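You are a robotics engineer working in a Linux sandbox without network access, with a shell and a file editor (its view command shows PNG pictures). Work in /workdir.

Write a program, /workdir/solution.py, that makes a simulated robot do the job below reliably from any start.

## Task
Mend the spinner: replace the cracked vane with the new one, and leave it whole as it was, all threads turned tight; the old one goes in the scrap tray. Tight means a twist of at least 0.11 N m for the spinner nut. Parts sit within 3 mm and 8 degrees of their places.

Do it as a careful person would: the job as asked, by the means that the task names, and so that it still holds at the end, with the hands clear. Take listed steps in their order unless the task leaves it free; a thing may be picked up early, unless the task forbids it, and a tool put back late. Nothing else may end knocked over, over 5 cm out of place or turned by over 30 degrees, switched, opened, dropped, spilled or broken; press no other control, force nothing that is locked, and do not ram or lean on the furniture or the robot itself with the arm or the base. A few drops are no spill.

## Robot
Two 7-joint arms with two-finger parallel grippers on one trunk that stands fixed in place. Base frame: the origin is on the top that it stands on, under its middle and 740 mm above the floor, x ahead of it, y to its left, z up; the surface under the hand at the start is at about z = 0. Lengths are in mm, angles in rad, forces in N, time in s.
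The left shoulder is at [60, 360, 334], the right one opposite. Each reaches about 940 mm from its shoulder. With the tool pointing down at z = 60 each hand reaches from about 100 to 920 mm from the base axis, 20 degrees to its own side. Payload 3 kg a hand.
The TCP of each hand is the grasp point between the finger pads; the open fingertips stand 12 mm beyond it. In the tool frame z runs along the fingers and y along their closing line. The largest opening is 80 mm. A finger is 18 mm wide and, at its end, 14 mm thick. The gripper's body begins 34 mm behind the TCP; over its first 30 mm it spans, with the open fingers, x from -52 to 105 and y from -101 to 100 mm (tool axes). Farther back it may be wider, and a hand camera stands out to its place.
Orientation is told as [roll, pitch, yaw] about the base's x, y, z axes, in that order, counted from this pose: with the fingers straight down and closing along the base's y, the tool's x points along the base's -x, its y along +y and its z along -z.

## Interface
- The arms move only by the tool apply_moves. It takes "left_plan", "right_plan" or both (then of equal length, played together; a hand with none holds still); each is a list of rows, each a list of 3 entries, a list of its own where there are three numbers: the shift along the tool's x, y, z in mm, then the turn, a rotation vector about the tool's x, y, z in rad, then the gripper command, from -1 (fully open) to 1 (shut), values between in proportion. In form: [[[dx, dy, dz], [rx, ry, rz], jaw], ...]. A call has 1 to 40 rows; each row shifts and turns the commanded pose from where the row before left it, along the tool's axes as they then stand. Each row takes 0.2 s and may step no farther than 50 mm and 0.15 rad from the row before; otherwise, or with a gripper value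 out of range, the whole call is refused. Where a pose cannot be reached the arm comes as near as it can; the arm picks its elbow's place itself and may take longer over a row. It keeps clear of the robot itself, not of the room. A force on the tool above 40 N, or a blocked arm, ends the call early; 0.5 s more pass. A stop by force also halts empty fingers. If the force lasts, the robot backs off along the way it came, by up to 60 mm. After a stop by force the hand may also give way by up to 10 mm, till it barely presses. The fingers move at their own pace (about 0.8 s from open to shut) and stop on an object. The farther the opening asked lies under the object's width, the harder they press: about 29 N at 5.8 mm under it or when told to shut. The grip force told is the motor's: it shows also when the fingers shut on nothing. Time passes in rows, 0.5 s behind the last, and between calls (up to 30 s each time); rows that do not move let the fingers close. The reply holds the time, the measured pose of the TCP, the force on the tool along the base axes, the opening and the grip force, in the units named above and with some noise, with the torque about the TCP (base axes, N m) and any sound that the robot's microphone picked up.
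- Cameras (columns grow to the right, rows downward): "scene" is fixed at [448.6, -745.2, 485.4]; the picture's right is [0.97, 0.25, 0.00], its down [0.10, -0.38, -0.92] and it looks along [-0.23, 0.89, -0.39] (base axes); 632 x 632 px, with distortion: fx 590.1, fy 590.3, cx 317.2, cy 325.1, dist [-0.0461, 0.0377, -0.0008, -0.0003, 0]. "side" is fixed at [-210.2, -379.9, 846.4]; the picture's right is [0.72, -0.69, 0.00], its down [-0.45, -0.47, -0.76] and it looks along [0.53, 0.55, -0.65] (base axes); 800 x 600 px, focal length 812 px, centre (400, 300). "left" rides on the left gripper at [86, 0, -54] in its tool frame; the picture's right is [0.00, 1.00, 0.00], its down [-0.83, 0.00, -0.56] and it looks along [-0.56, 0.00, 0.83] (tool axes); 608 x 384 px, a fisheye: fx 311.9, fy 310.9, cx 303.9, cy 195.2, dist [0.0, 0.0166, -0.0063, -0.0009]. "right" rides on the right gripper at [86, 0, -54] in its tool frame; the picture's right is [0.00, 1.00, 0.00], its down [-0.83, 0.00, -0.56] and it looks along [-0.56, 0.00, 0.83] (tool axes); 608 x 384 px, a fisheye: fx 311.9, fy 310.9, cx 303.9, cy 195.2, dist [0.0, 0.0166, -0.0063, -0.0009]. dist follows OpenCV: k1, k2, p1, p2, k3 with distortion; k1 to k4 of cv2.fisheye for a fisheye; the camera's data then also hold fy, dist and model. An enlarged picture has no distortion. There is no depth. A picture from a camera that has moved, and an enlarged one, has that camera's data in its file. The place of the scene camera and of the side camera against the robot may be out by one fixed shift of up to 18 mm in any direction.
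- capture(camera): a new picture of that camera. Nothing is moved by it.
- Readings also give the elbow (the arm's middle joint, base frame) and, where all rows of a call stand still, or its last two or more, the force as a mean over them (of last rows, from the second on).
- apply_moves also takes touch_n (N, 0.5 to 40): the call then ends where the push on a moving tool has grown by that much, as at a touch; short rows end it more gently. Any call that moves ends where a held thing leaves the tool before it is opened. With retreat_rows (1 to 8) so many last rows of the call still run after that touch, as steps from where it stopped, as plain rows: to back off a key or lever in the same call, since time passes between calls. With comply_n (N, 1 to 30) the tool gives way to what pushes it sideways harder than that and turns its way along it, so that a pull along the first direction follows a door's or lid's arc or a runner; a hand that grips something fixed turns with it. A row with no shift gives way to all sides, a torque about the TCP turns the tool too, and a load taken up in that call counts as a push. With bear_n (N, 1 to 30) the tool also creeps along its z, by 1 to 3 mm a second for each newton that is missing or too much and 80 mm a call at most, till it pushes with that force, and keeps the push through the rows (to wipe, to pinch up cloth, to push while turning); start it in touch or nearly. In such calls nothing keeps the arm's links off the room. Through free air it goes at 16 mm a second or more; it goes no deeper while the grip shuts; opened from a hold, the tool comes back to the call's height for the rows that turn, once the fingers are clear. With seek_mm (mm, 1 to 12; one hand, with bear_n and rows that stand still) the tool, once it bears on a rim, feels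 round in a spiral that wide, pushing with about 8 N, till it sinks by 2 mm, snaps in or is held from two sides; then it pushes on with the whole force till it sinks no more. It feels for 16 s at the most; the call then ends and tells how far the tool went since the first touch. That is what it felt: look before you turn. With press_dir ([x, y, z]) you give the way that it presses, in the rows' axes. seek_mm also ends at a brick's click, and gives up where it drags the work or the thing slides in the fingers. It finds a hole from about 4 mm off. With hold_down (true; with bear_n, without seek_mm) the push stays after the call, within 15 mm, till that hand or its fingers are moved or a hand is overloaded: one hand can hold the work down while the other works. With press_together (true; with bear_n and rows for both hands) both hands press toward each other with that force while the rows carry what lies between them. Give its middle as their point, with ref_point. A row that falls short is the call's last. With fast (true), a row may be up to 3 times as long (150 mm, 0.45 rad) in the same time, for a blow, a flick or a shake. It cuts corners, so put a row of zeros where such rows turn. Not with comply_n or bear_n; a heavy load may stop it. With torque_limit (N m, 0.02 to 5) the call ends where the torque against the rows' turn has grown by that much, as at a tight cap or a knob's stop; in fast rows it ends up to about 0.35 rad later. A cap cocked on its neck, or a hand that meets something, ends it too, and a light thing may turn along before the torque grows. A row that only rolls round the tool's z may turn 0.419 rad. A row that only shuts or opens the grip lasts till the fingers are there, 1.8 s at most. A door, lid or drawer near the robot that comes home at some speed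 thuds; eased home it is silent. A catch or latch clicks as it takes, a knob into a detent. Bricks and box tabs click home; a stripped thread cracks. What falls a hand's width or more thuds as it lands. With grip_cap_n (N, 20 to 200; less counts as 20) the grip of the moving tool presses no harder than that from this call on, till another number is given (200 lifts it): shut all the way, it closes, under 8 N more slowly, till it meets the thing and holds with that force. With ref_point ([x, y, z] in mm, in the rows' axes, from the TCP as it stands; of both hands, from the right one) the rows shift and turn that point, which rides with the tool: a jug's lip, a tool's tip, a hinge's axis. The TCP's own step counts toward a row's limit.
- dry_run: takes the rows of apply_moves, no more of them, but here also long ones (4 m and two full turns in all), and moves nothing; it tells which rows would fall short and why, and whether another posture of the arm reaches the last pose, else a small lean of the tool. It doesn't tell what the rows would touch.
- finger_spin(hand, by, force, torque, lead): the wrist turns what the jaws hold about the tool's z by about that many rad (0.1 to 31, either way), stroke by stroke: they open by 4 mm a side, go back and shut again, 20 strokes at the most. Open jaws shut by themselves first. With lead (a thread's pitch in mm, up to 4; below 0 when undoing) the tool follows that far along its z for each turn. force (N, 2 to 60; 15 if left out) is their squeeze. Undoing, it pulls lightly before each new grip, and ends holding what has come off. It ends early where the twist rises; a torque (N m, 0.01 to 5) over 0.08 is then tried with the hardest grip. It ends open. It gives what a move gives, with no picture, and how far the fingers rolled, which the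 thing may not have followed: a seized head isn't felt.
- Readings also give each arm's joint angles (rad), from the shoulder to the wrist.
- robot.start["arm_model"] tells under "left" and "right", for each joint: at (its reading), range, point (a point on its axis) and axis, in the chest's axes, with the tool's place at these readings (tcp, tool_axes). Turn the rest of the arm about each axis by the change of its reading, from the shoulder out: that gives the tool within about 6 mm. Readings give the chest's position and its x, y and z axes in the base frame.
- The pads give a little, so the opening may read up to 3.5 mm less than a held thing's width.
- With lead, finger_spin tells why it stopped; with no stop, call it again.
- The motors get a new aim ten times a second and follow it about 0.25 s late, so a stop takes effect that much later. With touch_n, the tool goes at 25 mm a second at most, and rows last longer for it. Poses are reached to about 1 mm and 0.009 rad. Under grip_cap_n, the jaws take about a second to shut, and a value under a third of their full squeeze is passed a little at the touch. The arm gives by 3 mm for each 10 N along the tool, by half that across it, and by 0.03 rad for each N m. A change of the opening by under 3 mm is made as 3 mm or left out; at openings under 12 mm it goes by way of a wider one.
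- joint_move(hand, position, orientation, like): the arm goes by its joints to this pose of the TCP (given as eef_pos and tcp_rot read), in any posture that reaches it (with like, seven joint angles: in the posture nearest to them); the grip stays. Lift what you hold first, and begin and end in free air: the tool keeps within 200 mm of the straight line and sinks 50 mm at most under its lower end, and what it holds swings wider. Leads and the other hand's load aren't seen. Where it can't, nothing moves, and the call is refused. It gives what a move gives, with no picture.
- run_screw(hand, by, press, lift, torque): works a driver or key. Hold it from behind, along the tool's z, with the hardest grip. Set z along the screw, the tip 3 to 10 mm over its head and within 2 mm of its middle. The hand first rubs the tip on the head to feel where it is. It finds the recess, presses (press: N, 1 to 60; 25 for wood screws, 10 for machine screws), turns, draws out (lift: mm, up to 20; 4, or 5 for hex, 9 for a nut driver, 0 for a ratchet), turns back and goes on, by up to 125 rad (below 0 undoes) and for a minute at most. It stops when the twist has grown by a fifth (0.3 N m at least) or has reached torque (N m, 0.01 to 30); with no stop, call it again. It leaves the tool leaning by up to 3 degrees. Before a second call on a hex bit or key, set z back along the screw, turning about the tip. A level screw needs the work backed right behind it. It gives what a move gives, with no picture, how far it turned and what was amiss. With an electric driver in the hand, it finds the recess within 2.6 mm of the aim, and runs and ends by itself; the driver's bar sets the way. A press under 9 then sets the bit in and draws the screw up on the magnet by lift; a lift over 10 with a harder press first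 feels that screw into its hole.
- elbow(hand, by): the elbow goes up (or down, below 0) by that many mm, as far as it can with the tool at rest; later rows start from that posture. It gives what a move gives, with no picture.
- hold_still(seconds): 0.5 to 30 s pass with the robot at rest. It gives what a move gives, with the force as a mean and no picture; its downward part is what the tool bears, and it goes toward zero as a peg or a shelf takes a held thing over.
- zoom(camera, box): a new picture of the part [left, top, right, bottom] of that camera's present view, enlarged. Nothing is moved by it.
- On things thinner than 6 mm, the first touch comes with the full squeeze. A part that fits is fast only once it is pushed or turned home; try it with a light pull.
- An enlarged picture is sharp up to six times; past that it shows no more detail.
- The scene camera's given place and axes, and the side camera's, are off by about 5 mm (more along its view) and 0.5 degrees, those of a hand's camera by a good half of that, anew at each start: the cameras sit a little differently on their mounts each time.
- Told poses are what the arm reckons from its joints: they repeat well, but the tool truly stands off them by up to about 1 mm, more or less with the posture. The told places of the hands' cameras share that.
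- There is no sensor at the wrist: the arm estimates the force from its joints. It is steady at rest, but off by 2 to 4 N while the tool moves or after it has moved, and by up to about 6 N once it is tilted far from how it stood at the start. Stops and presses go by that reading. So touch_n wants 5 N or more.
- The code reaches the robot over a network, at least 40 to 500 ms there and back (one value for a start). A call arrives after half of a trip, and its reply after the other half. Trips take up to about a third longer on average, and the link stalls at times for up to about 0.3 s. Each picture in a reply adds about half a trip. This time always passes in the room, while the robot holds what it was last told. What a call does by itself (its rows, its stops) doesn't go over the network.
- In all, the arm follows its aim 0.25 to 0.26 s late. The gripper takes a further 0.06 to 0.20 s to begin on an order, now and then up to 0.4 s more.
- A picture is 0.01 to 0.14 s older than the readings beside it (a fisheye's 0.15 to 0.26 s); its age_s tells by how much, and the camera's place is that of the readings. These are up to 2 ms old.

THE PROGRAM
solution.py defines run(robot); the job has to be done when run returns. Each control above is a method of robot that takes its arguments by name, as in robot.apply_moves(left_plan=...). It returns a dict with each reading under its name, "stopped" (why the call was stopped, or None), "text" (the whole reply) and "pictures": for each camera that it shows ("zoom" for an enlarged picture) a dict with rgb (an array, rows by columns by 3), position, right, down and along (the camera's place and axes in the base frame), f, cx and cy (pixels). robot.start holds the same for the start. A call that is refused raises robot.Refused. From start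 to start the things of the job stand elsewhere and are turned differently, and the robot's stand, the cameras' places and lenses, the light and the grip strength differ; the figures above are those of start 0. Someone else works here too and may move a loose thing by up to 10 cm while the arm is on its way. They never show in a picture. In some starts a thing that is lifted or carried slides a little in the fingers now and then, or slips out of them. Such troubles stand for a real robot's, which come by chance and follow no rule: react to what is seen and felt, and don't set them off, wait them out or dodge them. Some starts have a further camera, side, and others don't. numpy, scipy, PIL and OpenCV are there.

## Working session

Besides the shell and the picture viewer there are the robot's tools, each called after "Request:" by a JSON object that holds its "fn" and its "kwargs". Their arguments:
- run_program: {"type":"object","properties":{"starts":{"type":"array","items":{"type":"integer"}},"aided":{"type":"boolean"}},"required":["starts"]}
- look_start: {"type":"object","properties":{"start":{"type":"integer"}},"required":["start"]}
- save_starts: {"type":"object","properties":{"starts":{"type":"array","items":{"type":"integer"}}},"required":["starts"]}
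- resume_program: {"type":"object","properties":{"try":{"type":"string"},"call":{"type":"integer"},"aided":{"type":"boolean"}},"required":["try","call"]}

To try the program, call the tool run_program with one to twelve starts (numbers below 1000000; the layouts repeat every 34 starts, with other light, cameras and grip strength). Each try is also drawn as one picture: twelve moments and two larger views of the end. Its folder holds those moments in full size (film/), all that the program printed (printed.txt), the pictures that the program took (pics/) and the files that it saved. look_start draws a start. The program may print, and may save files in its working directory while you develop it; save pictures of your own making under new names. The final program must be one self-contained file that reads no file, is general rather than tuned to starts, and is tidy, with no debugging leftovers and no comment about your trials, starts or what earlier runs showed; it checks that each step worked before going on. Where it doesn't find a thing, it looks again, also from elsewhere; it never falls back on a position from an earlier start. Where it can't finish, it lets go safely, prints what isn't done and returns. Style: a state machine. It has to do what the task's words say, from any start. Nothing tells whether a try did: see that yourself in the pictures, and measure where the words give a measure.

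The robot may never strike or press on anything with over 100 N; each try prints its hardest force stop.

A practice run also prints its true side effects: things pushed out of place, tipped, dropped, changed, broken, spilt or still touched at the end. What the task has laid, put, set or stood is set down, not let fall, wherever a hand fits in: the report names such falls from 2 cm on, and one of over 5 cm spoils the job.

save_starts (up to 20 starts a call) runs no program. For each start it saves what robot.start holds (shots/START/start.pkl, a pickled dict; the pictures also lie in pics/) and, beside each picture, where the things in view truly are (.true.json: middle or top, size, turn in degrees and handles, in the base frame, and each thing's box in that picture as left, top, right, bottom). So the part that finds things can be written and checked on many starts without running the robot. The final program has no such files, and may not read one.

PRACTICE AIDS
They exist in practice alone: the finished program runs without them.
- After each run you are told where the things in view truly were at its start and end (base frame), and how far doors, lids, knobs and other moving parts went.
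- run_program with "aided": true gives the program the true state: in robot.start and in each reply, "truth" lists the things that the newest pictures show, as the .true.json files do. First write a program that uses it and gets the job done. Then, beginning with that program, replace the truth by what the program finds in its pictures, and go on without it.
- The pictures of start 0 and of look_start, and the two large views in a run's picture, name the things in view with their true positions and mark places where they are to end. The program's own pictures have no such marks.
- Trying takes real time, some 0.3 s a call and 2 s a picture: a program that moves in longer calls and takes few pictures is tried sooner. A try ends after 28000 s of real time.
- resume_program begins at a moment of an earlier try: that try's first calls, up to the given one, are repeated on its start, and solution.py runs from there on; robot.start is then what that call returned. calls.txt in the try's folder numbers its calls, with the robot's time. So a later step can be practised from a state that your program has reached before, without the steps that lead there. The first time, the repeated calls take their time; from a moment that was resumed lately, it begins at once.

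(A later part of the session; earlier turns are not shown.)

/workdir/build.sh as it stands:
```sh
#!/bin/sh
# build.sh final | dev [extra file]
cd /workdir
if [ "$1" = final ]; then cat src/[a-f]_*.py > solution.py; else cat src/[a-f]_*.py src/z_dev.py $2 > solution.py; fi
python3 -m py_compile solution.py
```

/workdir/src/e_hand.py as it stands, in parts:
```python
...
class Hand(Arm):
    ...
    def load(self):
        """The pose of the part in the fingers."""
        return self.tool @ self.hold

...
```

```bash
cd /workdir && sed -n 38,112p src/d_scene.py && cat src/b_models.py
```

```text
        colour, pose = max(found, key=lambda pair: pair[0])
        slack = (5, 5, 0, 0, 0, 0.05 if self.sweep else 0)
        pose, share = view.refine(self.shape, pose, slack, self.grain * np.array([2, 1.25, 1, 0.75]))
        return pose, self.rating(pose, colour, share)


class Part(Thing):
    """A part that goes on the rod at the height `seat`; the hand leans by `tilt` there to stay clear of the rod."""

    def __init__(self, name, shape, hue, seat, tilt, figure=None):
        super().__init__(name, shape, hue)
        self.seat, self.tilt, self.figure = seat, rad(tilt), figure
        self.bladed, self.reversible = shape is VANE, shape is not NUT and not figure
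        self.hub = shape.solids[0]
        self.width, self.height = 2 * self.hub.radius, self.hub.top
        self.faintest = 0.35 * (hue in (BLACK, WHITE))  # in shade or on the foot these hardly stand out
        self.zoom = 85 if self.bladed else 30
        self.pose = frame(BENCH_MIDDLE + seat * UP)
        self.settled = True  # false after a fall, and while it is in doubt whether it sits right (the nut: tight)
        self.tumbled = False  # true while it is in doubt which way up it stands
        self.haunts = []  # the places from which it has been picked up

    # -- poses

    def middle(self, pose=None):
        return carry(self.pose if pose is None else pose, self.height / 2 * UP)

    def lowest(self, pose):
        return carry(pose, self.shape.skin)[:, 2].min()

    def rested(self, pose, place):
        """The pose shifted so that the part lies on that place."""
        return frame(place - (*self.middle(pose)[:2], self.lowest(pose))) @ pose

    def rests(self, place):
        """All the poses in which it can lie on that place, in groups that differ in their heading only."""
        for lean, slope in RESTS[self.shape]:
            pose = self.rested(turned((0, rad(slope), 0)) @ turned((rad(lean), 0, 0)), place)
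            yaws = np.arange(0, 180, 4) if self.bladed else np.arange(0, 360, 15) if lean % 180 else [0]
            yield [turn @ pose for turn in turns(place, UP, yaws)]

    # -- seeing

    def candidates(self, view, centre, span):
        """The places within `span` of the centre where, by its colour, its middle may be."""
        poses = [pose for group in list(self.rests(centre))[:1 + self.bladed] for pose in group[::3]]
        return [self.middle(pose) for score, pose in view.search(self.shape, self.hue, poses, span, 2, 5) if score > 0.15]

    def locate(self, view, groups):
        """Its exact pose, within some 10 mm of one in these groups, and its score."""
        if self.bladed:
            guesses = [view.search(VANE, self.hue, group, 25, 1)[0] for group in groups]
            slack, reaches = (4, 4, 4, 0.2, 0.1, 0.1), (5, 4, 3, 3, 2, 2, 1.5, 1, 0.7, 0.5, 0.4)
        else:
            moves = shifts((9, 9, 0), 0.7)
            guesses = [view.try_moves(self.shape, pose, moves, 0.7) for group in groups for pose in group]
            slack, reaches = (1.5, 1.5, 1.5, 0.08, 0.08, 0), (1.5, 1.2, 1, 0.7, 0.5, 0.4, 0.3)
        guesses.sort(key=lambda guess: -guess[0])
        fits = [view.refine(self.shape, pose, slack, reaches) for _, pose in guesses[:4]]
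        pose, share = max(fits, key=lambda fit: fit[1])
        colour, _ = view.search(self.shape, self.hue, [pose], 1, 1)[0]
        pose = self.oriented(view, pose)
        return pose, self.rating(pose, colour, share)

    def oriented(self, view, pose):
        """Of the poses that show the same outline, the one that fits its figures or else its booked pose."""
        if self.shape is not NUT and self.reading(view, pose) + 0.01 * pose[:3, 2] @ self.pose[:3, 2] < 0:
            pose = upended(pose, self.height)
        spin = yaw_of(inv(pose) @ self.pose)
        return pose @ turned(UP * (np.pi * round(spin / np.pi) if self.bladed else spin))

    def reading(self, view, pose):
        """Above 0 if the figures on its paddles read upright in that pose, below 0 if upside down, else 0."""
        if not self.figure:
            return 0.0


# ---------------------------------------------------------------- models

SIDES = (-1, 1)
TIP_HEIGHT = 217.0
NUT_SEAT, NUT_FREE = 201.0, 206.5  # the nut's underside when it is home, and when it has left the thread
LEAD = 1.0
SAFE_HEIGHT = 290.0  # up here the tool and what it holds pass over everything
TILT_RANGES = [(-35, 70), (-28, 60), (-20, 50), (-12, 40)]  # in degrees; which is free depends on the height
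REST_JOINTS = [0, -0.3, 0, 2.2, 0, 1.8, 0]
PLAY = 10.0  # how much wider than a part the fingers open
FINGER_ROOM = 13.4  # how far the upright tool stays above what its fingers must not touch

VANE = Shape(Tube(10.75, 0, 40, 0.3, 5, 1),
             *[Box((10.5 * side, 34 * side), (-1.5, 1.5), (15.5, 24.5)) for side in SIDES],
             *[Tube(19, -1.6, 1.6, pose=turned((np.pi / 2, 0, 0), (52 * side, 0, 20))) for side in SIDES])
HUB_TOP = Shape(Tube(10.75, 36, 40, 0.3, 5, 1))
SPACER = Shape(Tube(8.75, 0, 14, 0.3, 5, 1))
WASHER = Shape(Tube(13.75, 0, 9, 0.4, 5, 1))
NUT = Shape(Tube(12.8, 5, 14, 0.4, 3.35, 0.8), Tube(7, 0, 5, 0, 3.35))
FOOT = Shape(Tube(60, 0, 12))
TIP = Shape(Tube(4.25, 190, 201, 1), Tube(3, 199, TIP_HEIGHT, 1.1))
TIP_FACE = Shape(Tube(1.9, TIP_HEIGHT - 0.1, TIP_HEIGHT))
BOARD = Shape(Box((-150, 150), (-110, 110), (0, 9)))
PEGS = Shape(*[Tube(4, 9, 23, pose=frame((x, 0, 0))) for x in (-85, 0, 85)])
TRAY = Shape(*[Box((-95, 95), (72 * side, 75 * side), (0, 30)) for side in SIDES],
             *[Box((92 * side, 95 * side), (-75, 75), (0, 30)) for side in SIDES])
TRAY_FLOOR = Shape(Box((-92, 92), (-72, 72), (0, 4)))
SLOPE = turned((0, rad(-57), 0))
LEAFLET = Shape(Box((0, 315), (-210, 210), (-3, 0), SLOPE))
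LEAFLET_STAND = Shape(Box((0, 320), (-214, 214), (-200, 1), SLOPE))
BACK_STRIP = Shape(Box((440, 690), (-260, 360), (0, 270)))  # kept clear of if the leaflet cannot be made out
TRUNK = Shape(Box((-80, 80), (-45, 45), (0, 115)), Box((-120, 10), (-30, 30), (0, 260)),
              *[Tube(85, 0, 260, pose=frame((60, 360 * side, 0))) for side in SIDES])
WALLS = Shape(Box((690, 790), (-600, 600), (0, 600)), Box((0, 700), (555, 655), (0, 600)))
HAND_BODY = Shape(Box((-52, 0), (-17, 17), (-80, -40)), Box((78, 108), (-16, 16), (-80, -46)),
                  Box((-30, 30), (-100, 100), (-100, -64)), Tube(55, -270, -90))
PAD_EDGES = Sketch(np.array(edge) * (1, side, 1) for side in SIDES for edge in (
    [(9.3, 42, 9.05), (9.3, 47, 9.05)], [(9.3, 48.4, 5.65), (9.3, 48.4, -4.35)],
    [(7.3, 47.6, -5.35), (-8.3, 47.6, -5.35)], [(-9.1, 46.5, -5.35), (-9.1, 41, -5.35)]))

# The figures on the vanes' paddles, as lines round the paddle's middle.
THREE = [(-2.8, 3.2), (-1.8, 4.8), (0, 5.1), (2, 4.6), (2.6, 2.8), (1.8, 1), (-0.5, 0.3), (2, -0.4), (3.1, -2.4),
         (2.2, -4.5), (0, -5.1), (-2, -4.6), (-3.1, -3)]
FIVE = [(3, 5), (-2.4, 5), (-3, -0.2), (-1, 1), (1, 1), (2.7, 0), *THREE[-5:]]

# How parts come to rest: by how many degrees the axis leans and, for a vane, the blades slope.
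RESTS = {VANE: [(0, 0), (90, 0), (90, -18), (90, 18)], NUT: [(0, 0), (41, 0), (90, 0), (180, 0)],
         SPACER: [(0, 0), (90, 0)], WASHER: [(0, 0), (90, 0)]}

# Weights for the logarithms of red, green and blue that make a thing stand out from the bench.
BLUE, GREEN, RED = (-2, 0, 2), (-1.2, 2.4, -1.2), (2, -1, -1)
BRASS, BLACK, WHITE = (1, 0.6, -1.6), (-0.5, -0.5, -0.5), (-1.5, -0.5, 6)
WOOD, SHADE = (2, 1, -3), (-1, -1, -1)


@functools.lru_cache(64)
def gripper(opening):
    """The fingers at that opening and the palm, in the tool's frame."""
    solids = [Box((-22, 22), (y, y + 34), (-64, -34)) for y in range(-102, 100, 34)]
    for side in SIDES:
        pad = side * opening / 2
        link = turned((rad(24) * side, 0, 0), (0, pad + 7.5 * side, -7))
        solids += [Box((-9.3, 9.3), (pad + 0.5 * side, pad + 14 * side), (-7.5, 9.5)),
                   Box((-10, 10), (-side, 12 * side), (-36, 3), link)]
    return Shape(*solids)
```

```bash
cd /workdir && cat src/a_geometry.py src/c_view.py src/z_dev.py x3.py
```

```text
"""Mend the spinner: swap its cracked vane for the new one and screw the nut tight again.

Lengths are in mm and angles in rad. A pose is a 4 x 4 matrix, and a hold is the pose of a part in
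the tool's frame. A stance is how the tool stands: x, y, z, the heading toward which the hand leans,
and how far it leans. Things are found by laying their models over the pictures of the hand cameras.
"""
import copy
import functools
import heapq
import itertools

import cv2
import numpy as np
from numpy.linalg import inv, norm
from scipy.spatial.transform import Rotation

UP = np.array([0.0, 0.0, 1.0])
rad = np.radians


class Trouble(Exception):
    """A step did not go as it should."""


# ---------------------------------------------------------------- geometry

def wrap(angle, period=2 * np.pi):
    return (angle + period / 2) % period - period / 2


def heading(yaw):
    return np.array([np.cos(yaw), np.sin(yaw), 0.0])


def frame(place=(0, 0, 0), axes=np.eye(3)):
    pose = np.eye(4)
    pose[:3, :3], pose[:3, 3] = axes, place
    return pose


def turned(turn, place=(0, 0, 0)):
    return frame(place, Rotation.from_rotvec(turn).as_matrix())


def yaw_of(pose):
    return np.arctan2(pose[1, 0], pose[0, 0])


def carry(pose, points):
    return np.asarray(points, float) @ pose[:3, :3].T + pose[:3, 3]


def tool_pose(stance, roll=0.0):
    axes = Rotation.from_euler("xyz", [roll, stance[4], stance[3]]).as_matrix()
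    return frame(stance[:3], axes * [-1, 1, -1])


def wrist_place(stance):
    return stance[:3] + 207 * (np.sin(stance[4]) * heading(stance[3]) + np.cos(stance[4]) * UP)


def upright_tilt(hold):
    """The tool's tilt at which a part that is held so stands upright."""
    return np.arctan2(hold[0, 2], -hold[2, 2])


def lean(hold, tilt):
    """How far a part that is held so is from upright at that tilt of the tool."""
    return np.arccos(np.clip(hold[0, 2] * np.sin(tilt) - hold[2, 2] * np.cos(tilt), -1, 1))


def alike(stance, other, distance):
    return norm((stance - other)[:3]) < distance and norm((stance - other)[3:]) < 0.3


def at_height(stance, z):
    return np.r_[stance[:2], z, stance[3:]]


def lattice(spans, grain):
    """Points `grain` apart that fill the box which reaches that far along each axis."""
    counts = np.ceil(np.divide(spans, grain)).astype(int)
    return grain * (np.indices(2 * counts + 1).reshape(len(counts), -1).T - counts)


def shifts(spans, grain, axes=np.eye(3)):
    return np.array([frame(shift) for shift in lattice(spans, grain) @ axes.T])


def turns(pivot, axis, degrees):
    return [turned(angle * axis, pivot) @ frame(-pivot) for angle in rad(degrees)]


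def spun(pose, degrees):
    """The pose turned about the vertical by each of these angles."""
    return [turn @ pose for turn in turns(pose[:3, 3], UP, degrees)]


def upended(pose, height):
    """The pose of a part of that height when its top and its underside have changed places."""
    return pose @ turned((np.pi, 0, 0), height * UP)


def segment(start, end):
    """Points along a line, each with its direction."""
    way = np.subtract(end, start, dtype=float)
    count = int(np.ceil(2 * np.sqrt(norm(way))))
    shares = (np.arange(count)[:, None] + 0.5) / count
    return np.hstack([start + shares * way, np.tile(way / norm(way), (count, 1))])


def circle(radius, z):
    """Points round the z axis, each with its direction."""
    angles = np.linspace(0, 2 * np.pi, int(14 * np.sqrt(radius)), endpoint=False)
    cos, sin, zero = np.cos(angles), np.sin(angles), 0 * angles
    return np.stack([radius * cos, radius * sin, zero + z, -sin, cos, zero], 1)


class Tube:
    """A cylinder along z with bevelled ends and, if wanted, a countersunk bore."""

    def __init__(self, radius, bottom, top, bevel=0.0, bore=0.0, sink=0.0, pose=np.eye(4)):
        self.radius, self.bottom, self.top = radius, bottom, top
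        self.bevel, self.bore, self.sink, self.pose = bevel, bore, sink, pose
        heights = np.linspace(bottom, top, 2 + int(top - bottom) // 40)
        self.skin = np.vstack([circle(radius, z)[:, :3] for z in heights])

    def distance(self, points):
        r, z = np.hypot(points[..., 0], points[..., 1]), points[..., 2]
        ends, wall = np.maximum(self.bottom - z, z - self.top), r - self.radius
        gaps = [ends, wall, 0.707 * (ends + wall + self.bevel)]
        if self.bore:
            gaps += [self.bore - r, 0.707 * (ends + self.bore - r + self.sink)]
        return np.max(gaps, 0)

    def edges(self, eye):
        rims = {(self.radius, self.bevel), (self.radius - self.bevel, 0)}
        if self.bore:
            rims |= {(self.bore, self.sink), (self.bore + self.sink, 0)}
        lines = [circle(r, z) for r, depth in sorted(rims) for z in (self.bottom + depth, self.top - depth)]
        if norm(eye[:2]) > self.radius:
            spread = np.arccos(self.radius / norm(eye[:2]))
            for angle in np.arctan2(eye[1], eye[0]) + spread * np.array([-1, 1]):
                flank = self.radius * heading(angle)
                lines.append(segment(flank + self.bottom * UP, flank + self.top * UP))
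        return np.vstack(lines)


class Box:
    def __init__(self, xs, ys, zs, pose=np.eye(4)):
        self.low, self.high = np.sort([xs, ys, zs]).T.astype(float)
        self.pose = pose
        corners = np.array([np.where(pick, self.high, self.low) for pick in np.ndindex(2, 2, 2)])
        self.lines = np.vstack([segment(corners[i], corners[i + bit])
                                for i in range(8) for bit in (1, 2, 4) if not i & bit])
        self.skin = np.vstack([corners, self.lines[:, :3]])

    def distance(self, points):
        return np.maximum(self.low - points, points - self.high).max(-1)

    def edges(self, eye):
        return self.lines


class Shape:
    """A rigid group of tubes and boxes."""

    def __init__(self, *solids):
        self.solids = solids
        self.skin = np.vstack([carry(solid.pose, solid.skin) for solid in solids])

    def __add__(self, other):
        return Shape(*self.solids, *other.solids)

    def at(self, pose):
        solids = [copy.copy(solid) for solid in self.solids]
        for solid in solids:
            solid.pose = pose @ solid.pose
        return Shape(*solids)

    def distance(self, points):
        return np.min([solid.distance(carry(inv(solid.pose), points)) for solid in self.solids], 0)

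    def gap(self, other):
        return min(self.distance(other.skin).min(), other.distance(self.skin).min())

    def outline(self, eye):
        """Points and directions of the edges that can be seen from the eye."""
        lines = [(solid.pose, solid.edges(carry(inv(solid.pose), eye))) for solid in self.solids]
        points = np.vstack([carry(pose, line[:, :3]) for pose, line in lines])
        tangents = np.vstack([line[:, 3:] @ pose[:3, :3].T for pose, line in lines])
        rays = (eye - points) / norm(eye - points, axis=1)[:, None]
        steps = np.r_[0.3, 0.6, 1.0, 1.5, 2:20, 20:70:2]
        shown = self.distance(points + steps[:, None, None] * rays).min(0) > -0.04
        return points[shown], tangents[shown]


class Sketch:
    """Straight edges that are always in sight."""

    def __init__(self, ends):
        self.lines = np.vstack([segment(start, end) for start, end in ends])

    def outline(self, eye):
        return self.lines[:, :3], self.lines[:, 3:]


# ---------------------------------------------------------------- pictures

def camera_pose(pic):
    return frame(pic["position"], np.transpose([pic["right"], pic["down"], pic["along"]]))


class View:
    """A fisheye or an enlarged picture, with a mask of the pixels that may show what is looked for."""

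    def __init__(self, pic):
        self.pic, self.eye = pic, pic["position"]
        self.log = np.log(pic["rgb"].astype(np.float32) + 12)
        self.clear = np.ones(self.log.shape[:2], np.float32)

    def pixels(self, points):
        pic, rays = self.pic, points - self.eye
        x, y, z = rays @ pic["right"], rays @ pic["down"], rays @ pic["along"]
        if pic.get("model") == "fisheye":
            r = np.hypot(x, y) + 1e-9
            angle = np.minimum(np.arctan2(r, z), 1.6)
            scale = angle * np.polyval([*pic["dist"][::-1], 1.0], angle ** 2) / r
        else:
            scale = 1 / np.maximum(z, 1e-3)
        return np.stack([pic["cx"] + pic["f"] * x * scale, pic["cy"] + pic.get("fy", pic["f"]) * y * scale], -1)

    def scale(self, points):
        """Pixels for each millimetre there."""
        return self.pic["f"] / np.median(norm(points - self.eye, axis=-1))

    @staticmethod
    def sample(image, pixels):
        pixels = pixels.astype(np.float32)
        return cv2.remap(image, pixels[..., 0], pixels[..., 1], cv2.INTER_LINEAR)

    def silhouette(self, shape, pose):
        mask = np.zeros(self.clear.shape, np.uint8)
        for solid in shape.solids:
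            points = carry(pose @ solid.pose, solid.skin)
            points = points[(points - self.eye) @ self.pic["along"] > 0.1 * norm(points - self.eye, axis=1)]
            if len(points):
                cv2.fillConvexPoly(mask, cv2.convexHull(np.int32(8 * self.pixels(points))), 1, shift=3)
        return mask

    def hide(self, shape, pose=np.eye(4)):
        self.clear[self.silhouette(shape, pose) > 0] = 0

    def overhead(self, centre, size, grain):
        """The picture as it falls on the level plane through `centre`, `grain` mm to a pixel."""
        steps = grain * np.arange(-size, size + 1)
        xs, ys = np.meshgrid(steps, -steps)
        pixels = self.pixels(centre + np.dstack([xs, ys, 0 * xs]))
        smooth = cv2.GaussianBlur(self.pic["rgb"], (0, 0), max(0.3, 0.4 * grain * self.scale(centre)))
        x, y, z = (self.eye - centre) / grain
        top = View(dict(rgb=self.sample(smooth, pixels), position=self.eye, f=z, cx=size + x, cy=size - y,
                        right=heading(0), down=heading(-np.pi / 2), along=-UP))
        top.clear = np.float32(self.sample(self.clear, pixels) > 0.99)
        return top

    def evidence(self, hue, window):
        """From 1 where a pixel stands out from its surroundings by that hue to -1 where it does not."""
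        level = self.log @ np.float32(hue)
        level -= np.median(level[self.clear > 0]) if self.clear.any() else 0
        coded = np.uint8(np.clip(128 + 40 * level * self.clear, 0, 255))
        around = (cv2.medianBlur(coded, min(window | 1, 255)).astype(np.float32) - 128) / 40
        return np.where(self.clear > 0, np.clip(2 * (level - around) - 1, -1, 1), np.float32(-0.7))

    def search(self, shape, hue, poses, span, grain, count=1):
        """Shift poses, which stand at one place, by up to `span` to where silhouette and colour fit best.

        Gives the best few as pairs of a score (up to 1) and a pose."""
        skin = carry(poses[0], shape.skin)
        middle = (skin.min(0) + skin.max(0)) / 2
        extent = norm(skin - middle, axis=1).max()
        reach, play = int(1.6 * extent / grain) + 4, int(span / grain)
        top = self.overhead(middle, reach + play, grain)
        evidence = top.evidence(hue, 4 * reach)
        margin = cv2.getStructuringElement(cv2.MORPH_ELLIPSE, (2 * int(max(0.15 * extent, 4) / grain) + 3,) * 2)
        scores, window = [], slice(play, play + 2 * reach + 1)
        for pose in poses:
            inside = top.silhouette(shape, pose)[window, window]
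            around = cv2.dilate(inside, margin) - inside
            template = np.float32(inside / max(inside.sum(), 1) - around / max(around.sum(), 1)) / 2
            scores.append(cv2.matchTemplate(evidence, template, cv2.TM_CCORR))
        best, which, found = np.max(scores, 0), np.argmax(scores, 0), []
        for _ in range(count):
            row, column = np.unravel_index(best.argmax(), best.shape)
            shift = grain * np.array([column - play, play - row, 0])
            found.append((best[row, column], frame(shift) @ poses[which[row, column]]))
            cv2.circle(best, (int(column), int(row)), max(reach // 2, int(20 / grain)), -1, -1)
        return found

    def outline(self, shape, pose):
        """The edges of a shape that this picture can show, and the directions across them in it."""
        points, tangents = shape.outline(carry(inv(pose), self.eye))
        pixels = self.pixels(carry(pose, points))
        along = self.pixels(carry(pose, points + 0.1 * tangents)) - pixels
        shown = self.sample(self.clear, pixels[None])[0] > 0.99
        return points[shown], (along[:, ::-1] * [1, -1] / (norm(along, axis=1)[:, None] + 1e-9))[shown]

    def jumps(self, pixels, normals, blur):
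        """How much the colour changes across these pixels."""
        image = cv2.GaussianBlur(self.log, (0, 0), blur)
        ahead, behind = self.sample(image, pixels + blur * normals), self.sample(image, pixels - blur * normals)
        return np.sqrt(((ahead - behind) ** 2).mean(-1)) * (np.minimum(ahead, behind).min(-1) > 2.4)

    def try_moves(self, shape, pose, moves, grain, faint=0.1):
        """Find which of the moves, about `grain` apart, lays the outline best on edges; gives a score and the pose."""
        local, normals = self.outline(shape, pose)
        if len(local) < 10:
            return 0.0, pose
        points = carry(pose, local)
        pixels = self.pixels(points @ moves[:, :3, :3].transpose(0, 2, 1) + moves[:, None, :3, 3])
        jumps = self.jumps(pixels, normals, max(0.7, 0.5 * grain * self.scale(points)))
        scores = (jumps / (jumps + faint)).mean(1)
        return scores.max(), moves[scores.argmax()] @ pose

    def best_of(self, shape, pose, moves, grain, faint=0.1):
        return self.try_moves(shape, pose, np.array(moves), grain, faint)[1]

    def refine(self, shape, pose, slack, reaches=(1.0, 0.7, 0.5, 0.4, 0.3, 0.25), faint=0.1):
        """Draw a pose on till its outline lies on edges, which are sought within ever shorter reaches.

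        `slack` tells how far it is expected to shift and to turn, along and about its own axes.
        Gives the pose and the share of its outline that lies on an edge."""
        slack, moved, offsets = np.array(slack, float), np.zeros(6), np.linspace(-1.5, 1.5, 31)
        for reach in reaches:
            local, normals = self.outline(shape, pose)
            if len(local) < 10:
                return pose, 0.0
            pixels = self.pixels(carry(pose, local))
            width = max(reach * self.scale(carry(pose, local)), 1.0)
            jumps = self.jumps(pixels + width * offsets[:, None, None] * normals, normals, max(0.7, width / 4))
            peaks = (jumps >= np.roll(jumps, 1, 0)) & (jumps >= np.roll(jumps, -1, 0)) & (jumps > faint / 3)
            votes = peaks * jumps / (jumps + faint) * np.exp(-offsets[:, None] ** 2)
            misses, weights = width * offsets[votes.argmax(0)], votes.max(0) ** 2
            nudged = [carry(pose @ turned(way[3:], way[:3]), local) for way in np.diag(0.01 * slack)]
            slopes = ((self.pixels(np.array(nudged)) - pixels) * normals).sum(-1) / 0.01
            weighted = slopes * weights / (0.7 * width) ** 2
            step = np.linalg.solve(weighted @ slopes.T + np.eye(6), weighted @ misses - moved)
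            moved += step
            pose = pose @ turned(slack[3:] * step[3:], slack[:3] * step[:3])
        return pose, np.mean(weights > 0.1)


# ================================================================ development wrapper
import pickle, traceback
LOG = open('log.txt', 'w', buffering=1)
def log(*a): print(*a, file=LOG)
TN = {'nut': ('spinner nut', 14), 'washer': ('thrust washer', 9), 'green vane': ('green vane', 40), 'spacer': ('vane spacer', 14), 'cracked vane': ('cracked vane', 40), 'new vane': ('new vane', 40), 'red vane': ('red vane', 40), 'spinner': ('spinner foot', 216), 'vane board': ('vane board', 24), 'scrap tray': ('scrap tray', 8), 'leaflet': ('spinner leaflet', 266)}
class Spy:
    def __init__(s, robot):
        s.robot, s.start, s.Refused = robot, robot.start, robot.Refused; s.T = {}; s.upd(robot.start); s.n = 0; s.hook = s.fake = None
        s.rec = open('rec.pkl', 'wb'); s.keep('start', {}, robot.start)
    def keep(s, name, kw, r):
        r = dict(r); r['pictures'] = {k: dict(p, rgb=cv2.imencode('.png', p['rgb'])[1]) for k, p in r.get('pictures', {}).items()}
        pickle.dump((name, kw, r), s.rec); s.rec.flush()
    def upd(s, r):
        out = []
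        for t in r.get('truth', []):
            n = t['name']
            if n == 'scrap': t = dict(t, centre=t['top'], tilt=0); n = 'scrap tray'
            elif n == 'scrap tray': continue
            if 'centre' not in t or 'yaw' not in t: continue
            if n == 'vane spacer' and abs(t['centre'][2] - 89) < 2.5 and (n not in s.T or abs(s.T[n]['centre'][2] - 89) > 2.5) and norm(np.subtract(t['centre'], s.T.get('spinner foot', t)['centre'])[:2]) < 5: n = 'low spacer'
            t = dict(t); o = s.T.get(n)
            if o is None or np.abs(np.array(t['centre']) - o['shown'][:3]).max() > 1.1 or abs(t['yaw'] - o['shown'][3]) > 1.1 or abs(t['tilt'] - o['shown'][4]) > 0.9:
                t['shown'] = np.r_[t['centre'], t['yaw'], t['tilt']]; out.append(f"{n} {t['shown'].astype(int).tolist()}")
            else: t['shown'] = o['shown']
            s.T[n] = t
        return out
    def __getattr__(s, name):
        def call(**kw):
            if s.hook: kw = s.hook(name, kw) or kw
            r = getattr(s.robot, name)(**kw); s.n += 1
            if s.fake: r = dict(r, stopped=s.fake); s.fake = None
            s.keep(name, kw, r)
            moved = s.upd(r)
            h = 'left' if 'left_plan' in kw or kw.get('hand') == 'left' else 'right'
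            if name == 'dry_run':
                if 'every row' not in r['text']: log(f'#{s.n} dry', h, r['text'][:200].replace('\n', ' | '))
            elif h + '_eef_pos' in r:
                extra = [l[:110] for l in r['text'].split('\n') if not l.startswith(('left', 'right', 'chest', 'clock', 'head'))]
                log(f"#{s.n} {r['clock']:.1f} {h[0]}", r[h+'_eef_pos'], r[h+'_tcp_rot'], 'F', r[h+'_ft_force'], 'M', r[h+'_moment'][2], 'o', r[h+'_opening'], 'q', np.round(r[h+'_joint angles'], 1).tolist(), extra or '')
            if moved: log('      >>', '; '.join(moved))
            return r
        return call
def instrument(spy):
    shares = []
    def cmp(name, pose):
        if pose is None: return 'none'
        out = f'{np.round(pose[:3, 3], 1).tolist()} y{np.degrees(yaw_of(pose)):.1f} t{np.degrees(np.arccos(min(1, pose[2, 2]))):.1f}'
        t = spy.T.get(TN[name][0])
        if t and (t['tilt'] > 3 or pose[2, 2] < .998):
            out += f" ERR {np.round(carry(pose, TN[name][1]/2*UP) - t['centre'], 1).tolist()} true tilt {t['tilt']}"
        elif t:
            p = turned(rad(t['yaw'])*UP, np.array(t['centre']) - TN[name][1]/2*UP)
            if name in ('vane board', 'leaflet'): p = p @ turned([0, 0, np.pi/2])
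            if name == 'leaflet': p = p @ frame([-96, 0, 0])
            out += f' ERR {np.round((pose - p)[:3, 3], 1).tolist()}'
            if name not in ('nut', 'washer', 'spacer'): out += f' {np.degrees(wrap(yaw_of(pose) - yaw_of(p), np.pi)):.1f}'
        return out
    def patch(cls, name, after):
        old = getattr(cls, name)
        def new(*a, **k):
            r = old(*a, **k); after(r, *a); return r
        setattr(cls, name, new)
    def tell(what, *a): log(f'   @{spy.n}', what, *a, 'sh', [round(float(x), 2) for x in shares[-3:]]); shares.clear()
    patch(View, 'refine', lambda r, *a: shares.append(r[1]))
    patch(View, 'search', lambda r, *a: shares.append(r[0][0]))
    patch(Thing, 'match', lambda r, t, *a: tell('match', t.name, cmp(t.name, r[0]), f'score {r[1]:.2f}'))
    patch(Part, 'locate', lambda r, t, *a: tell('locate', t.name, cmp(t.name, r[0]), f'score {r[1]:.2f}'))
    patch(Part, 'candidates', lambda r, t, *a: tell('candidates', t.name, np.round(r).astype(int).tolist()))
    patch(Scene, 'find_leaflet', lambda r, s, *a: tell('leaflet', cmp('leaflet', s.leaflet.pose), s.leaflet.score))
    patch(Scene, 'skew', lambda r, s, t, *a: tell('skew', t.name, r if r is None else round(float(np.degrees(r)), 1)))
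    patch(Scene, 'align_spinner', lambda r, s, *a: tell('align', r, cmp('spinner', s.foot.pose)))
    patch(Scene, 'find_tip', lambda r, s, *a: tell('tip', r, cmp('spinner', s.foot.pose)))
    patch(Hand, 'inspect', lambda r, h, p: tell('inspect', p.name, r, cmp(p.name, h.load), 'hold', np.round(h.hold[:3, 3], 1).tolist()))
    patch(Hand, 'calibrate', lambda r, h: tell('calibrate', h.name, np.round(h.offset, 1).tolist()))
    patch(Hand, 'lower', lambda r, h, *a: log(f'   lower {r}'))
    patch(Job, 'resists', lambda r, j: log('   resists', r))
    patch(Job, 'plan', lambda r, j, *a: log('   plan', j.option and (j.option.hand.name, round(float(j.option.cost), 1), [np.round(s*[1, 1, 1, 57.3, 57.3]).astype(int).tolist() for s in j.option.stances])))
    def state(name):
        old = getattr(Job, name)
        def new(j):
            log(f'== {name} {j.part.name}'); spy.state, spy.job = name, j
            try: return old(j)
            except Trouble as e: log('!! TROUBLE', e); raise
        new.__name__ = name; setattr(Job, name, new)
    for n in STATES:
        if hasattr(Job, n): state(n)
STATES = 'survey search read approach grasp unscrew lift park scrap set_down fit verify screw tighten check recover finish unload'.split()
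def run(robot):
    spy = Spy(robot); instrument(spy)
    try: EXPERIMENT(spy) if 'EXPERIMENT' in globals() else Job(spy).run()
    except Exception: log(traceback.format_exc()); raise


def EXPERIMENT(spy):
    rng = np.random.default_rng(int(abs(spy.start['right_eef_pos'][1]) * 10 + abs(spy.start['left_eef_pos'][0]) * 1000) + SEED)
    job = Job(spy); carries = [0]; picks = set(rng.choice(np.arange(1, 14), SLIPS, replace=False).tolist()); log('PICKS', picks)
    def hook(name, kw):
        key = job.hand.name + '_plan'
        if name != 'apply_moves' or not job.hand.part or key not in kw or spy.state not in ('set_down', 'fit', 'scrap') or len(kw[key]) < 9 or 'touch_n' in kw: return
        carries[0] += 1
        if carries[0] not in picks: return
        rows = [list(r) for r in kw[key]]; k = int(rng.integers(1, len(rows) - 2))
        for r in rows[k:]: r[2] = 1 - (job.hand.part.width + 8) / 40
        log('INJECT slip', job.hand.part.name, k, 'of', len(rows)); spy.fake = 'injected slip'
        return {key: rows[:k + 2] + [[[0, 0, 0], [0, 0, 0], rows[-1][2]]]}
    spy.hook = hook; job.run()
SEED, SLIPS = 0, 3
```

```bash
cd /workdir && ls runs | tail -30 | tr '\n' ' '; ls runs/020_start76; cat tq.py; python3 tq.py 020_start76 'TROUBLE' 6 1 8 | cut -c1-260
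```

```text
018_start52 018_start53 018_start54 018_start55 018_start56 018_start57 019_start34 019_start35 019_start36 019_start37 019_start38 019_start39 019_start40 019_start41 019_start42 019_start43 019_start44 019_start45 020_start68 020_start69 020_start70 020_start71 020_start72 020_start73 020_start74 020_start75 020_start76 020_start77 020_start78 020_start79 calls.txt
film
film.png
log.txt
pics
printed.txt
rec.pkl
solution.py
import sys,re
# tq.py run pattern before after [max]: compact context round log lines matching pattern
d,pat=sys.argv[1:3]; b,a,m=[int(x) for x in (sys.argv[3:]+['6','3','3'][len(sys.argv)-3:])]
L=[]
for l in open(f'/workdir/runs/{d}/log.txt'):
    l=re.sub(r"q \[[^\]]*\]","",l.rstrip()); l=re.sub(r"'(stops so far|hardest press)[^']*',? ?","",l); l=re.sub(r"(stopped in row \d+) \((left|right) hand\)","\\1",l)
    l=re.sub(r"(changed by|was blocked \(\w+|passed its).*","\\1",l); l=re.sub(r" M -?[\d.]+","",l); l=re.sub(r'^(#\d+) [\d.]+',r'\1',l)
    L.append(l.replace('spinner ','').replace(' vane','').replace(', ',' ').replace('the force on the tool ','').strip()[:170])
idx=[i for i,l in enumerate(L) if re.search(pat,l)][:m]; keep=sorted({j for i in idx for j in range(max(0,i-b),min(len(L),i+a+1))}); last=-2
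for j in keep:
    if j!=last+1: print('...')
    print(L[j]); last=j
...
== park spacer
plan ('left' 7.3 [[377 401 25 20 45]])
== set_down spacer
INJECT slip spacer 10 of 26
#87 l [320.9 320.3 290.3] [0.007 0.787 0.002] F [1.9 -0.5 0.4] o 26.1  ['heard: thud']
>> spacer [302 295 16 -67 0]
!! TROUBLE the spacer slipped out of the fingers
== recover spacer
...
>> new [312 336 64 -88 0]
plan ('left' 0.9 [[178 122 137 -31 45]])
== fit new
INJECT slip new 13 of 20
#133 l [234.2 174.2 288.3] [0.012 0.787 -0.415] F [1.1 -0.7 -0.1] o 29.7  ['heard: thud']
>> new [282 208 10 -73 90]
!! TROUBLE the new slipped out of the fingers
== recover new
...
>> new [407 -400 380 -91 35]
plan ('right' 8.3 [[205 -73 41 20 65]])
== set_down new
INJECT slip new 4 of 26
#178 r [326.3 -277.7 359.0] [-0.004 0.747 0.129] F [0.7 0.5 -0.9] o 29.0  ['heard: thud']
>> new [286 -298 32 -67 46]; cracked [323 -211 24 -45 0]
!! TROUBLE the new slipped out of the fingers
== recover new
...
@184 locate new [335.8 -221.0 43.6] y-43.9 t178.1 ERR [48.2 66.5 -0.4] true tilt 90 score 0.00 sh [0.12 0.17 0.24]
@185 locate new [314.9 -332.4 -0.5] y-82.2 t86.1 ERR [7.1 -48.1 -23.2] true tilt 90 score 0.00 sh [0.13 0.11 0.27]
== read new
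#186 r [400.1 -400.1 399.8] [0.0 0.517 0.0] F [0.3 -0.3 -0.7] o 32.0
plan ('left' 15.1 [[270 -288 79 8 0]])
#188 l [265.4 -285.9 75.8] [0.007 0.009 0.133] F [1.3 -1.0 0.8] o 32.7
!! TROUBLE the left arm fell short
== recover new
...
plan ('left' 30.5 [[516 375 11 -100 0]])
== set_down new
#203 l [517.7 373.6 242.6] [-0.004 0.003 -1.744] F [0.3 -1.2 0.2] o 36.6
>> new [527 427 244 -99 90]
#204 l [518.4 374.2 148.7] [-0.007 0.004 -1.742] F [-0.1 -1.1 0.7] o 36.6  ['the left forearm leant on something up to 21 N' 'stopped in row 6: the arm was blocked (forea
>> new [527 428 150 -99 90]
!! TROUBLE stopped in row 6: the arm was blocked (forearm
== recover new
```

```bash
cd /workdir && cat runs/020_start76/printed.txt | head -30; grep -n -E '^#(19[6-9]|20[0-9]|21[0-9]) ' runs/020_start76/log.txt | cut -c1-330; grep -E 'leaflet' runs/020_start76/log.txt | head -3 | cut -c1-250
```

```text
set_down: the spacer slipped out of the fingers
fit: the new vane slipped out of the fingers
set_down: the new vane slipped out of the fingers
read: the left arm fell short
set_down: stopped in row 6 (left hand): the arm was blocked (forearm on something outside); the commanded pose is now the measured one
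The spinner is mended.
306:#196 336.9 l [295.7, -338.6, 82.4] [0.0, -0.236, -1.436] F [1.7, 0.1, -0.2] M 0.05 o 47.5 q [0.7, 1.0, 0.7, 1.5, -0.8, 0.7, 0.2] 
307:#197 339.3 l [295.3, -338.6, 34.9] [0.0, -0.236, -1.436] F [1.4, 0.0, -0.4] M 0.13 o 47.5 q [0.7, 1.1, 0.7, 1.5, -0.9, 0.6, 0.3] 
309:#199 340.4 l [295.6, -339.5, 36.5] [0.0, -0.246, -1.436] F [1.5, 0.0, -0.4] M 0.13 o 47.5 q [0.7, 1.1, 0.7, 1.5, -0.9, 0.6, 0.3] 
310:#200 341.9 l [295.6, -339.4, 36.3] [0.0, -0.246, -1.436] F [1.6, 0.0, -0.3] M 0.1 o 36.6 q [0.7, 1.1, 0.7, 1.5, -0.9, 0.6, 0.3] 
312:#201 343.3 l [295.3, -339.1, 57.7] [0.0, -0.246, -1.436] F [3.0, -1.1, -0.3] M 0.03 o 36.6 q [0.7, 1.0, 0.7, 1.5, -0.9, 0.6, 0.3] 
317:#203 352.6 l [517.7, 373.6, 242.6] [-0.004, 0.003, -1.744] F [0.3, -1.2, 0.2] M 0.12 o 36.6 q [-1.7, 0.8, 1.8, 2.4, -0.9, 1.2, -1.1] 
319:#204 354.2 l [518.4, 374.2, 148.7] [-0.007, 0.004, -1.742] F [-0.1, -1.1, 0.7] M 0.02 o 36.6 q [-1.5, 0.8, 1.5, 2.4, -1.1, 1.0, -1.0] ['the left forearm leant on something, up to 21 N', 'stops so far: 1', 'stopped in row 6 (left hand): the arm was blocked (forearm on something outside); the commanded pose is now th']
325:#205 357.2 l [517.9, 374.6, 340.1] [0.002, 0.005, -1.746] F [1.0, -1.6, -1.7] M -0.03 o 36.6 q [-1.8, 0.8, 2.0, 2.3, -0.8, 1.4, -1.2] ['the left forearm leant on something, up to 19 N', 'stops so far: 1']
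327:#206 361.1 l [400.1, 400.4, 400.8] [-0.002, 0.52, -0.003] F [1.5, -1.4, -1.0] M 0.1 o 36.6 q [-2.2, 0.5, 2.3, 2.2, -0.3, 1.9, 0.3] ['stops so far: 1']
331:#208 366.0 l [525.2, 380.4, 46.5] [0.0, 0.007, -1.044] F [1.1, -1.4, -0.7] M 0.08 o 36.6 q [-1.1, 0.7, 0.9, 2.4, -1.1, 0.6, -0.3] ['stops so far: 1']
334:#210 368.3 l [525.0, 380.9, 13.3] [-0.002, 0.007, -1.044] F [0.6, -0.9, 0.9] M 0.08 o 36.6 q [-1.0, 0.7, 0.8, 2.4, -1.2, 0.6, -0.3] ['stops so far: 1']
336:#211 369.2 l [524.9, 380.7, 12.5] [0.0, 0.005, -1.044] F [-1.0, -0.2, 6.5] M 0.12 o 36.6 q [-1.0, 0.7, 0.8, 2.4, -1.2, 0.5, -0.3] ['stops so far: 1']
338:#212 370.6 l [524.8, 380.7, 12.6] [0.0, 0.007, -1.044] F [0.8, -0.2, 0.4] M 0.08 o 47.5 q [-1.0, 0.7, 0.8, 2.4, -1.2, 0.6, -0.3] ['stops so far: 1']
340:#213 371.8 l [525.2, 380.5, 60.6] [0.0, 0.007, -1.044] F [1.8, -1.3, -0.6] M 0.13 o 47.5 q [-1.1, 0.6, 0.9, 2.4, -1.0, 0.6, -0.4] ['stops so far: 1']
344:#216 374.3 l [525.2, 380.5, 60.4] [0.0, 0.007, -1.044] F [1.9, -1.4, -0.6] M 0.14 o 31.4 q [-1.1, 0.6, 0.9, 2.4, -1.0, 0.6, -0.4] ['stops so far: 1']
345:#217 380.8 l [484.4, 417.5, 66.1] [-0.003, -0.438, 0.529] F [1.0, -0.8, -0.3] M 0.14 o 31.4 q [-1.9, -0.8, 2.1, 2.5, 2.0, 0.3, -1.0] ['stops so far: 1']
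348:#219 382.7 l [482.2, 419.3, 66.0] [0.0, -0.429, 0.536] F [0.8, -1.4, -0.5] M 0.18 o 31.4 q [-1.9, -0.7, 2.1, 2.5, 2.0, 0.3, -1.0] ['stops so far: 1']
   @5 leaflet [470.4, 71.2, 0.0] y0.7 t0.0 ERR [3.4, -1.1, 0.0] -0.3 0.717948717948718 sh [0.72]
```

```bash
cd /workdir && grep -n -B6 -A3 'leant' runs/020_start78/log.txt | cut -c1-330 | head -40; grep -l 'leant' runs/01[5-9]*/log.txt runs/020*/log.txt
```

```text
549-#386 645.7 r [361.2, -56.5, 65.6] [0.001, -0.211, 1.468] F [-1.4, 0.0, -0.3] M 0.0 o 37.0 q [0.6, 0.3, 0.3, 2.7, 0.8, 0.1, -1.4] 
550-   @387 locate green vane [342.4, -89.5, 7.9] y-28.3 t87.6 ERR [-0.0, 3.1, -2.3] true tilt 90 score 0.31 sh [0.2, 0.22, 0.64]
551-== grasp green vane
552-#388 648.0 r [361.1, -58.1, 65.7] [0.002, -0.232, 1.415] F [-0.6, 1.3, -0.3] M -0.04 o 37.0 q [0.6, 0.3, 0.3, 2.7, 0.9, 0.1, -1.4] 
553-#389 648.8 r [361.6, -56.9, 65.6] [0.002, -0.23, 1.417] F [-0.8, 0.6, -0.7] M 0.02 o 37.0 q [0.6, 0.3, 0.3, 2.7, 0.8, 0.1, -1.4] 
554-#390 649.7 r [361.6, -57.1, 65.6] [0.002, -0.23, 1.417] F [-0.9, 0.5, -0.7] M 0.01 o 37.0 q [0.6, 0.3, 0.3, 2.7, 0.8, 0.1, -1.4] 
555:#391 651.5 r [361.6, -57.0, 45.2] [0.004, -0.23, 1.426] F [0.1, 0.0, 0.5] M -0.08 o 37.0 q [0.5, 0.4, 0.4, 2.6, 0.9, -0.0, -1.5] ['the right forearm leant on something, up to 13 N', 'stops so far: 1', 'stopped in row 3 (right hand): the arm was blocked (forearm on something outside); the commanded pose is now t']
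556-!! TROUBLE stopped in row 3 (right hand): the arm was blocked (forearm on something outside); the commanded pose is now the measured one
557-== recover green vane
558:#392 652.3 r [361.6, -57.0, 45.1] [0.004, -0.23, 1.426] F [0.1, 0.1, 0.5] M -0.07 o 37.0 q [0.5, 0.4, 0.4, 2.6, 0.9, -0.0, -1.5] ['the right forearm leant on something, up to 4 N', 'stops so far: 1']
559:#393 653.6 r [361.2, -57.3, 100.1] [0.004, -0.23, 1.424] F [-0.6, 0.1, -1.7] M 0.05 o 37.0 q [0.6, 0.1, 0.2, 2.7, 0.7, 0.2, -1.3] ['the right forearm leant on something, up to 5 N', 'stops so far: 1']
560-== approach green vane
561-   plan ('right', 51.7, [[361, -58, 16, 72, -25]])
562-#395 656.8 r [361.3, -57.3, 100.0] [0.004, -0.23, 1.424] F [-0.6, 0.2, -1.7] M 0.05 o 34.0 q [0.6, 0.1, 0.2, 2.7, 0.7, 0.2, -1.3] ['stops so far: 1']
--
600-#423 700.8 r [358.8, -59.1, 64.1] [0.007, -0.204, 1.475] F [-0.1, -0.5, 0.9] M 0.23 o 37.0 q [0.6, 0.3, 0.3, 2.7, 0.8, 0.1, -1.4] ['stops so far: 1']
601-   @424 locate green vane [343.0, -92.6, 10.3] y-24.0 t89.7 ERR [0.2, 1.7, -0.6] true tilt 90 score 0.49 sh [0.22, 0.24, 0.7]
602-== grasp green vane
603-#425 703.1 r [358.2, -57.7, 64.4] [-0.005, -0.225, 1.501] F [0.4, -1.2, 0.6] M 0.15 o 37.0 q [0.6, 0.3, 0.3, 2.7, 0.8, 0.1, -1.4] ['stops so far: 1']
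604-#426 704.0 r [357.9, -57.6, 64.1] [0.003, -0.228, 1.508] F [0.5, -1.6, 0.5] M 0.22 o 37.0 q [0.5, 0.3, 0.3, 2.7, 0.8, 0.1, -1.5] ['stops so far: 1']
605-#427 704.9 r [359.9, -58.0, 63.9] [-0.002, -0.234, 1.501] F [-0.3, -1.3, 0.6] M 0.22 o 37.0 q [0.5, 0.3, 0.4, 2.7, 0.8, 0.1, -1.5] ['stops so far: 1']
606:#428 706.6 r [358.8, -57.5, 43.8] [-0.002, -0.234, 1.503] F [0.4, -0.2, 1.4] M 0.19 o 37.0 q [0.5, 0.4, 0.4, 2.6, 0.9, -0.0, -1.6] ['the right forearm leant on something, up to 12 N', 'stops so far: 2', 'stopped in row 3 (right hand): the arm was blocked (forearm on something outside); the commanded pose is now t']
607-!! TROUBLE stopped in row 3 (right hand): the arm was blocked (forearm on something outside); the commanded pose is now the measured one
608-== recover green vane
609-#429 707.5 r [358.7, -57.4, 43.8] [-0.002, -0.234, 1.503] F [0.5, -0.3, 1.4] M 0.2 o 37.0 q [0.5, 0.4, 0.4, 2.6, 0.9, -0.0, -1.6] ['stops so far: 2']
--
633-#446 739.1 r [356.9, -58.5, 64.5] [-0.003, -0.207, 1.51] F [0.1, 0.0, 0.3] M 0.25 o 37.0 q [0.6, 0.3, 0.3, 2.7, 0.8, 0.1, -1.4] ['stops so far: 2']
634-   @447 locate green vane [341.7, -92.9, 9.8] y-24.4 t89.6 ERR [0.0, 2.3, -1.1] true tilt 90 score 0.26 sh [0.23, 0.24, 0.64]
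635-== grasp green vane
636-#448 741.2 r [357.2, -58.7, 64.4] [0.005, -0.213, 1.497] F [0.0, 0.0, -0.2] M 0.18 o 37.0 q [0.6, 0.3, 0.3, 2.7, 0.8, 0.1, -1.4] ['stops so far: 2']
637-#449 742.1 r [357.6, -57.4, 64.1] [0.0, -0.21, 1.494] F [0.6, -0.2, -0.7] M 0.16 o 37.0 q [0.6, 0.3, 0.2, 2.7, 0.8, 0.1, -1.4] ['stops so far: 2']
638-#450 742.9 r [358.3, -58.0, 65.2] [0.0, -0.21, 1.494] F [0.1, 0.1, -1.3] M 0.14 o 37.0 q [0.6, 0.3, 0.2, 2.7, 0.8, 0.1, -1.4] ['stops so far: 2']
639:#451 744.7 r [358.6, -57.8, 44.5] [0.0, -0.21, 1.494] F [-0.7, -0.1, -0.8] M 0.12 o 37.0 q [0.6, 0.3, 0.3, 2.6, 0.8, 0.0, -1.5] ['the right forearm leant on something, up to 13 N', 'stops so far: 3', 'stopped in row 3 (right hand): the arm was blocked (forearm on something outside); the commanded pose is now t']
640-!! TROUBLE stopped in row 3 (right hand): the arm was blocked (forearm on something outside); the commanded pose is now the measured one
641-== recover green vane
642:#452 745.6 r [358.6, -57.8, 44.5] [0.0, -0.21, 1.494] F [-0.8, -0.1, -0.8] M 0.12 o 37.0 q [0.6, 0.3, 0.3, 2.6, 0.8, 0.0, -1.5] ['the right forearm leant on something, up to 8 N', 'stops so far: 3']
643:#453 746.9 r [357.8, -58.3, 99.9] [0.0, -0.21, 1.494] F [-0.1, 0.6, -1.7] M 0.1 o 37.0 q [0.7, 0.1, 0.2, 2.7, 0.6, 0.2, -1.3] ['the right forearm leant on something, up to 8 N', 'stops so far: 3']
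644-      >> vane spacer [282, 0, 143, -143, 0]
645-== approach green vane
646-#454 750.0 r [357.9, -59.0, 339.7] [-0.002, -0.21, 1.492] F [-1.4, -0.2, -1.6] M -0.17 o 37.0 q [0.6, -0.5, 0.1, 2.6, 0.2, 0.9, -0.9] ['stops so far: 3']
runs/015_start15/log.txt
runs/015_start16/log.txt
runs/015_start21/log.txt
runs/015_start23/log.txt
runs/016_start12/log.txt
runs/016_start13/log.txt
runs/016_start18/log.txt
runs/016_start22/log.txt
runs/016_start23/log.txt
runs/018_start51/log.txt
runs/020_start74/log.txt
runs/020_start76/log.txt
runs/020_start78/log.txt
```

```bash
cd /workdir && cp -r src old/src6 && cat > xe.py <<'EOF'


def EXPERIMENT(spy):
    r = spy.start
    print(r['left_elbow'], r['left_joint angles'], r['left_eef_pos'])
    for by in (100, 300):
        r = spy.elbow(hand='left', by=by)
        print(r['clock'], r['left_elbow'], r['left_joint angles'], r['left_eef_pos'], r['text'][-300:])
EOF
./build.sh dev xe.py; sed -n 200,206p runs/020_start76/calls.txt | cut -c1-150; python3 - <<'EOF'
import pickle,numpy as np
def calls(d):
    f=open(f'/workdir/runs/{d}/rec.pkl','rb')
    while True:
        try: yield pickle.load(f)
        except EOFError: return
import glob,os
for d in sorted(glob.glob('/workdir/runs/019*'))+sorted(glob.glob('/workdir/runs/020*')):
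    worst={'left':(0,),'right':(0,)}
    for i,(n,kw,r) in enumerate(calls(os.path.basename(d))):
        for h,s in (('left',1),('right',-1)):
            if h+'_elbow' not in r: continue
            e=np.array(r[h+'_elbow'])-[60,360*s,334]; p=np.array(r[h+'_eef_pos']); ro,t,y=r[h+'_tcp_rot']
            w=p+207*np.array([np.sin(t)*np.cos(y),np.sin(t)*np.sin(y),np.cos(t)])-[60,360*s,334]
            b=np.arctan2(w[1],w[0]); off=(-np.sin(b)*e[0]+np.cos(b)*e[1])*s
            if abs(off)>abs(worst[h][0]): worst[h]=(int(off),i)
    print(os.path.basename(d),worst)
EOF
```

```text
200 341.9 s apply_moves
201 343.3 s apply_moves
202 344.0 s dry_run
203 352.6 s apply_moves
204 354.2 s apply_moves
205 357.2 s apply_moves
206 361.1 s apply_moves
019_start34 {'left': (-83, 264), 'right': (63, 110)}
019_start35 {'left': (-279, 256), 'right': (57, 118)}
019_start36 {'left': (38, 76), 'right': (-78, 263)}
019_start37 {'left': (-256, 196), 'right': (99, 215)}
019_start38 {'left': (65, 164), 'right': (-90, 67)}
019_start39 {'left': (40, 86), 'right': (-78, 246)}
019_start40 {'left': (40, 178), 'right': (-71, 277)}
019_start41 {'left': (-76, 252), 'right': (57, 106)}
019_start42 {'left': (54, 155), 'right': (-88, 265)}
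019_start43 {'left': (-62, 285), 'right': (67, 107)}
019_start44 {'left': (-60, 215), 'right': (74, 228)}
019_start45 {'left': (-68, 275), 'right': (83, 70)}
020_start68 {'left': (-74, 311), 'right': (63, 109)}
020_start69 {'left': (-278, 295), 'right': (-64, 59)}
020_start70 {'left': (30, 127), 'right': (-58, 85)}
020_start71 {'left': (-263, 228), 'right': (97, 265)}
020_start72 {'left': (56, 155), 'right': (-84, 55)}
020_start73 {'left': (66, 249), 'right': (89, 222)}
020_start74 {'left': (96, 142), 'right': (-52, 345)}
020_start75 {'left': (70, 262), 'right': (56, 105)}
020_start76 {'left': (-250, 225), 'right': (-178, 175)}
020_start77 {'left': (92, 211), 'right': (-93, 199)}
020_start78 {'left': (84, 284), 'right': (-92, 403)}
020_start79 {'left': (101, 295), 'right': (-180, 178)}
```

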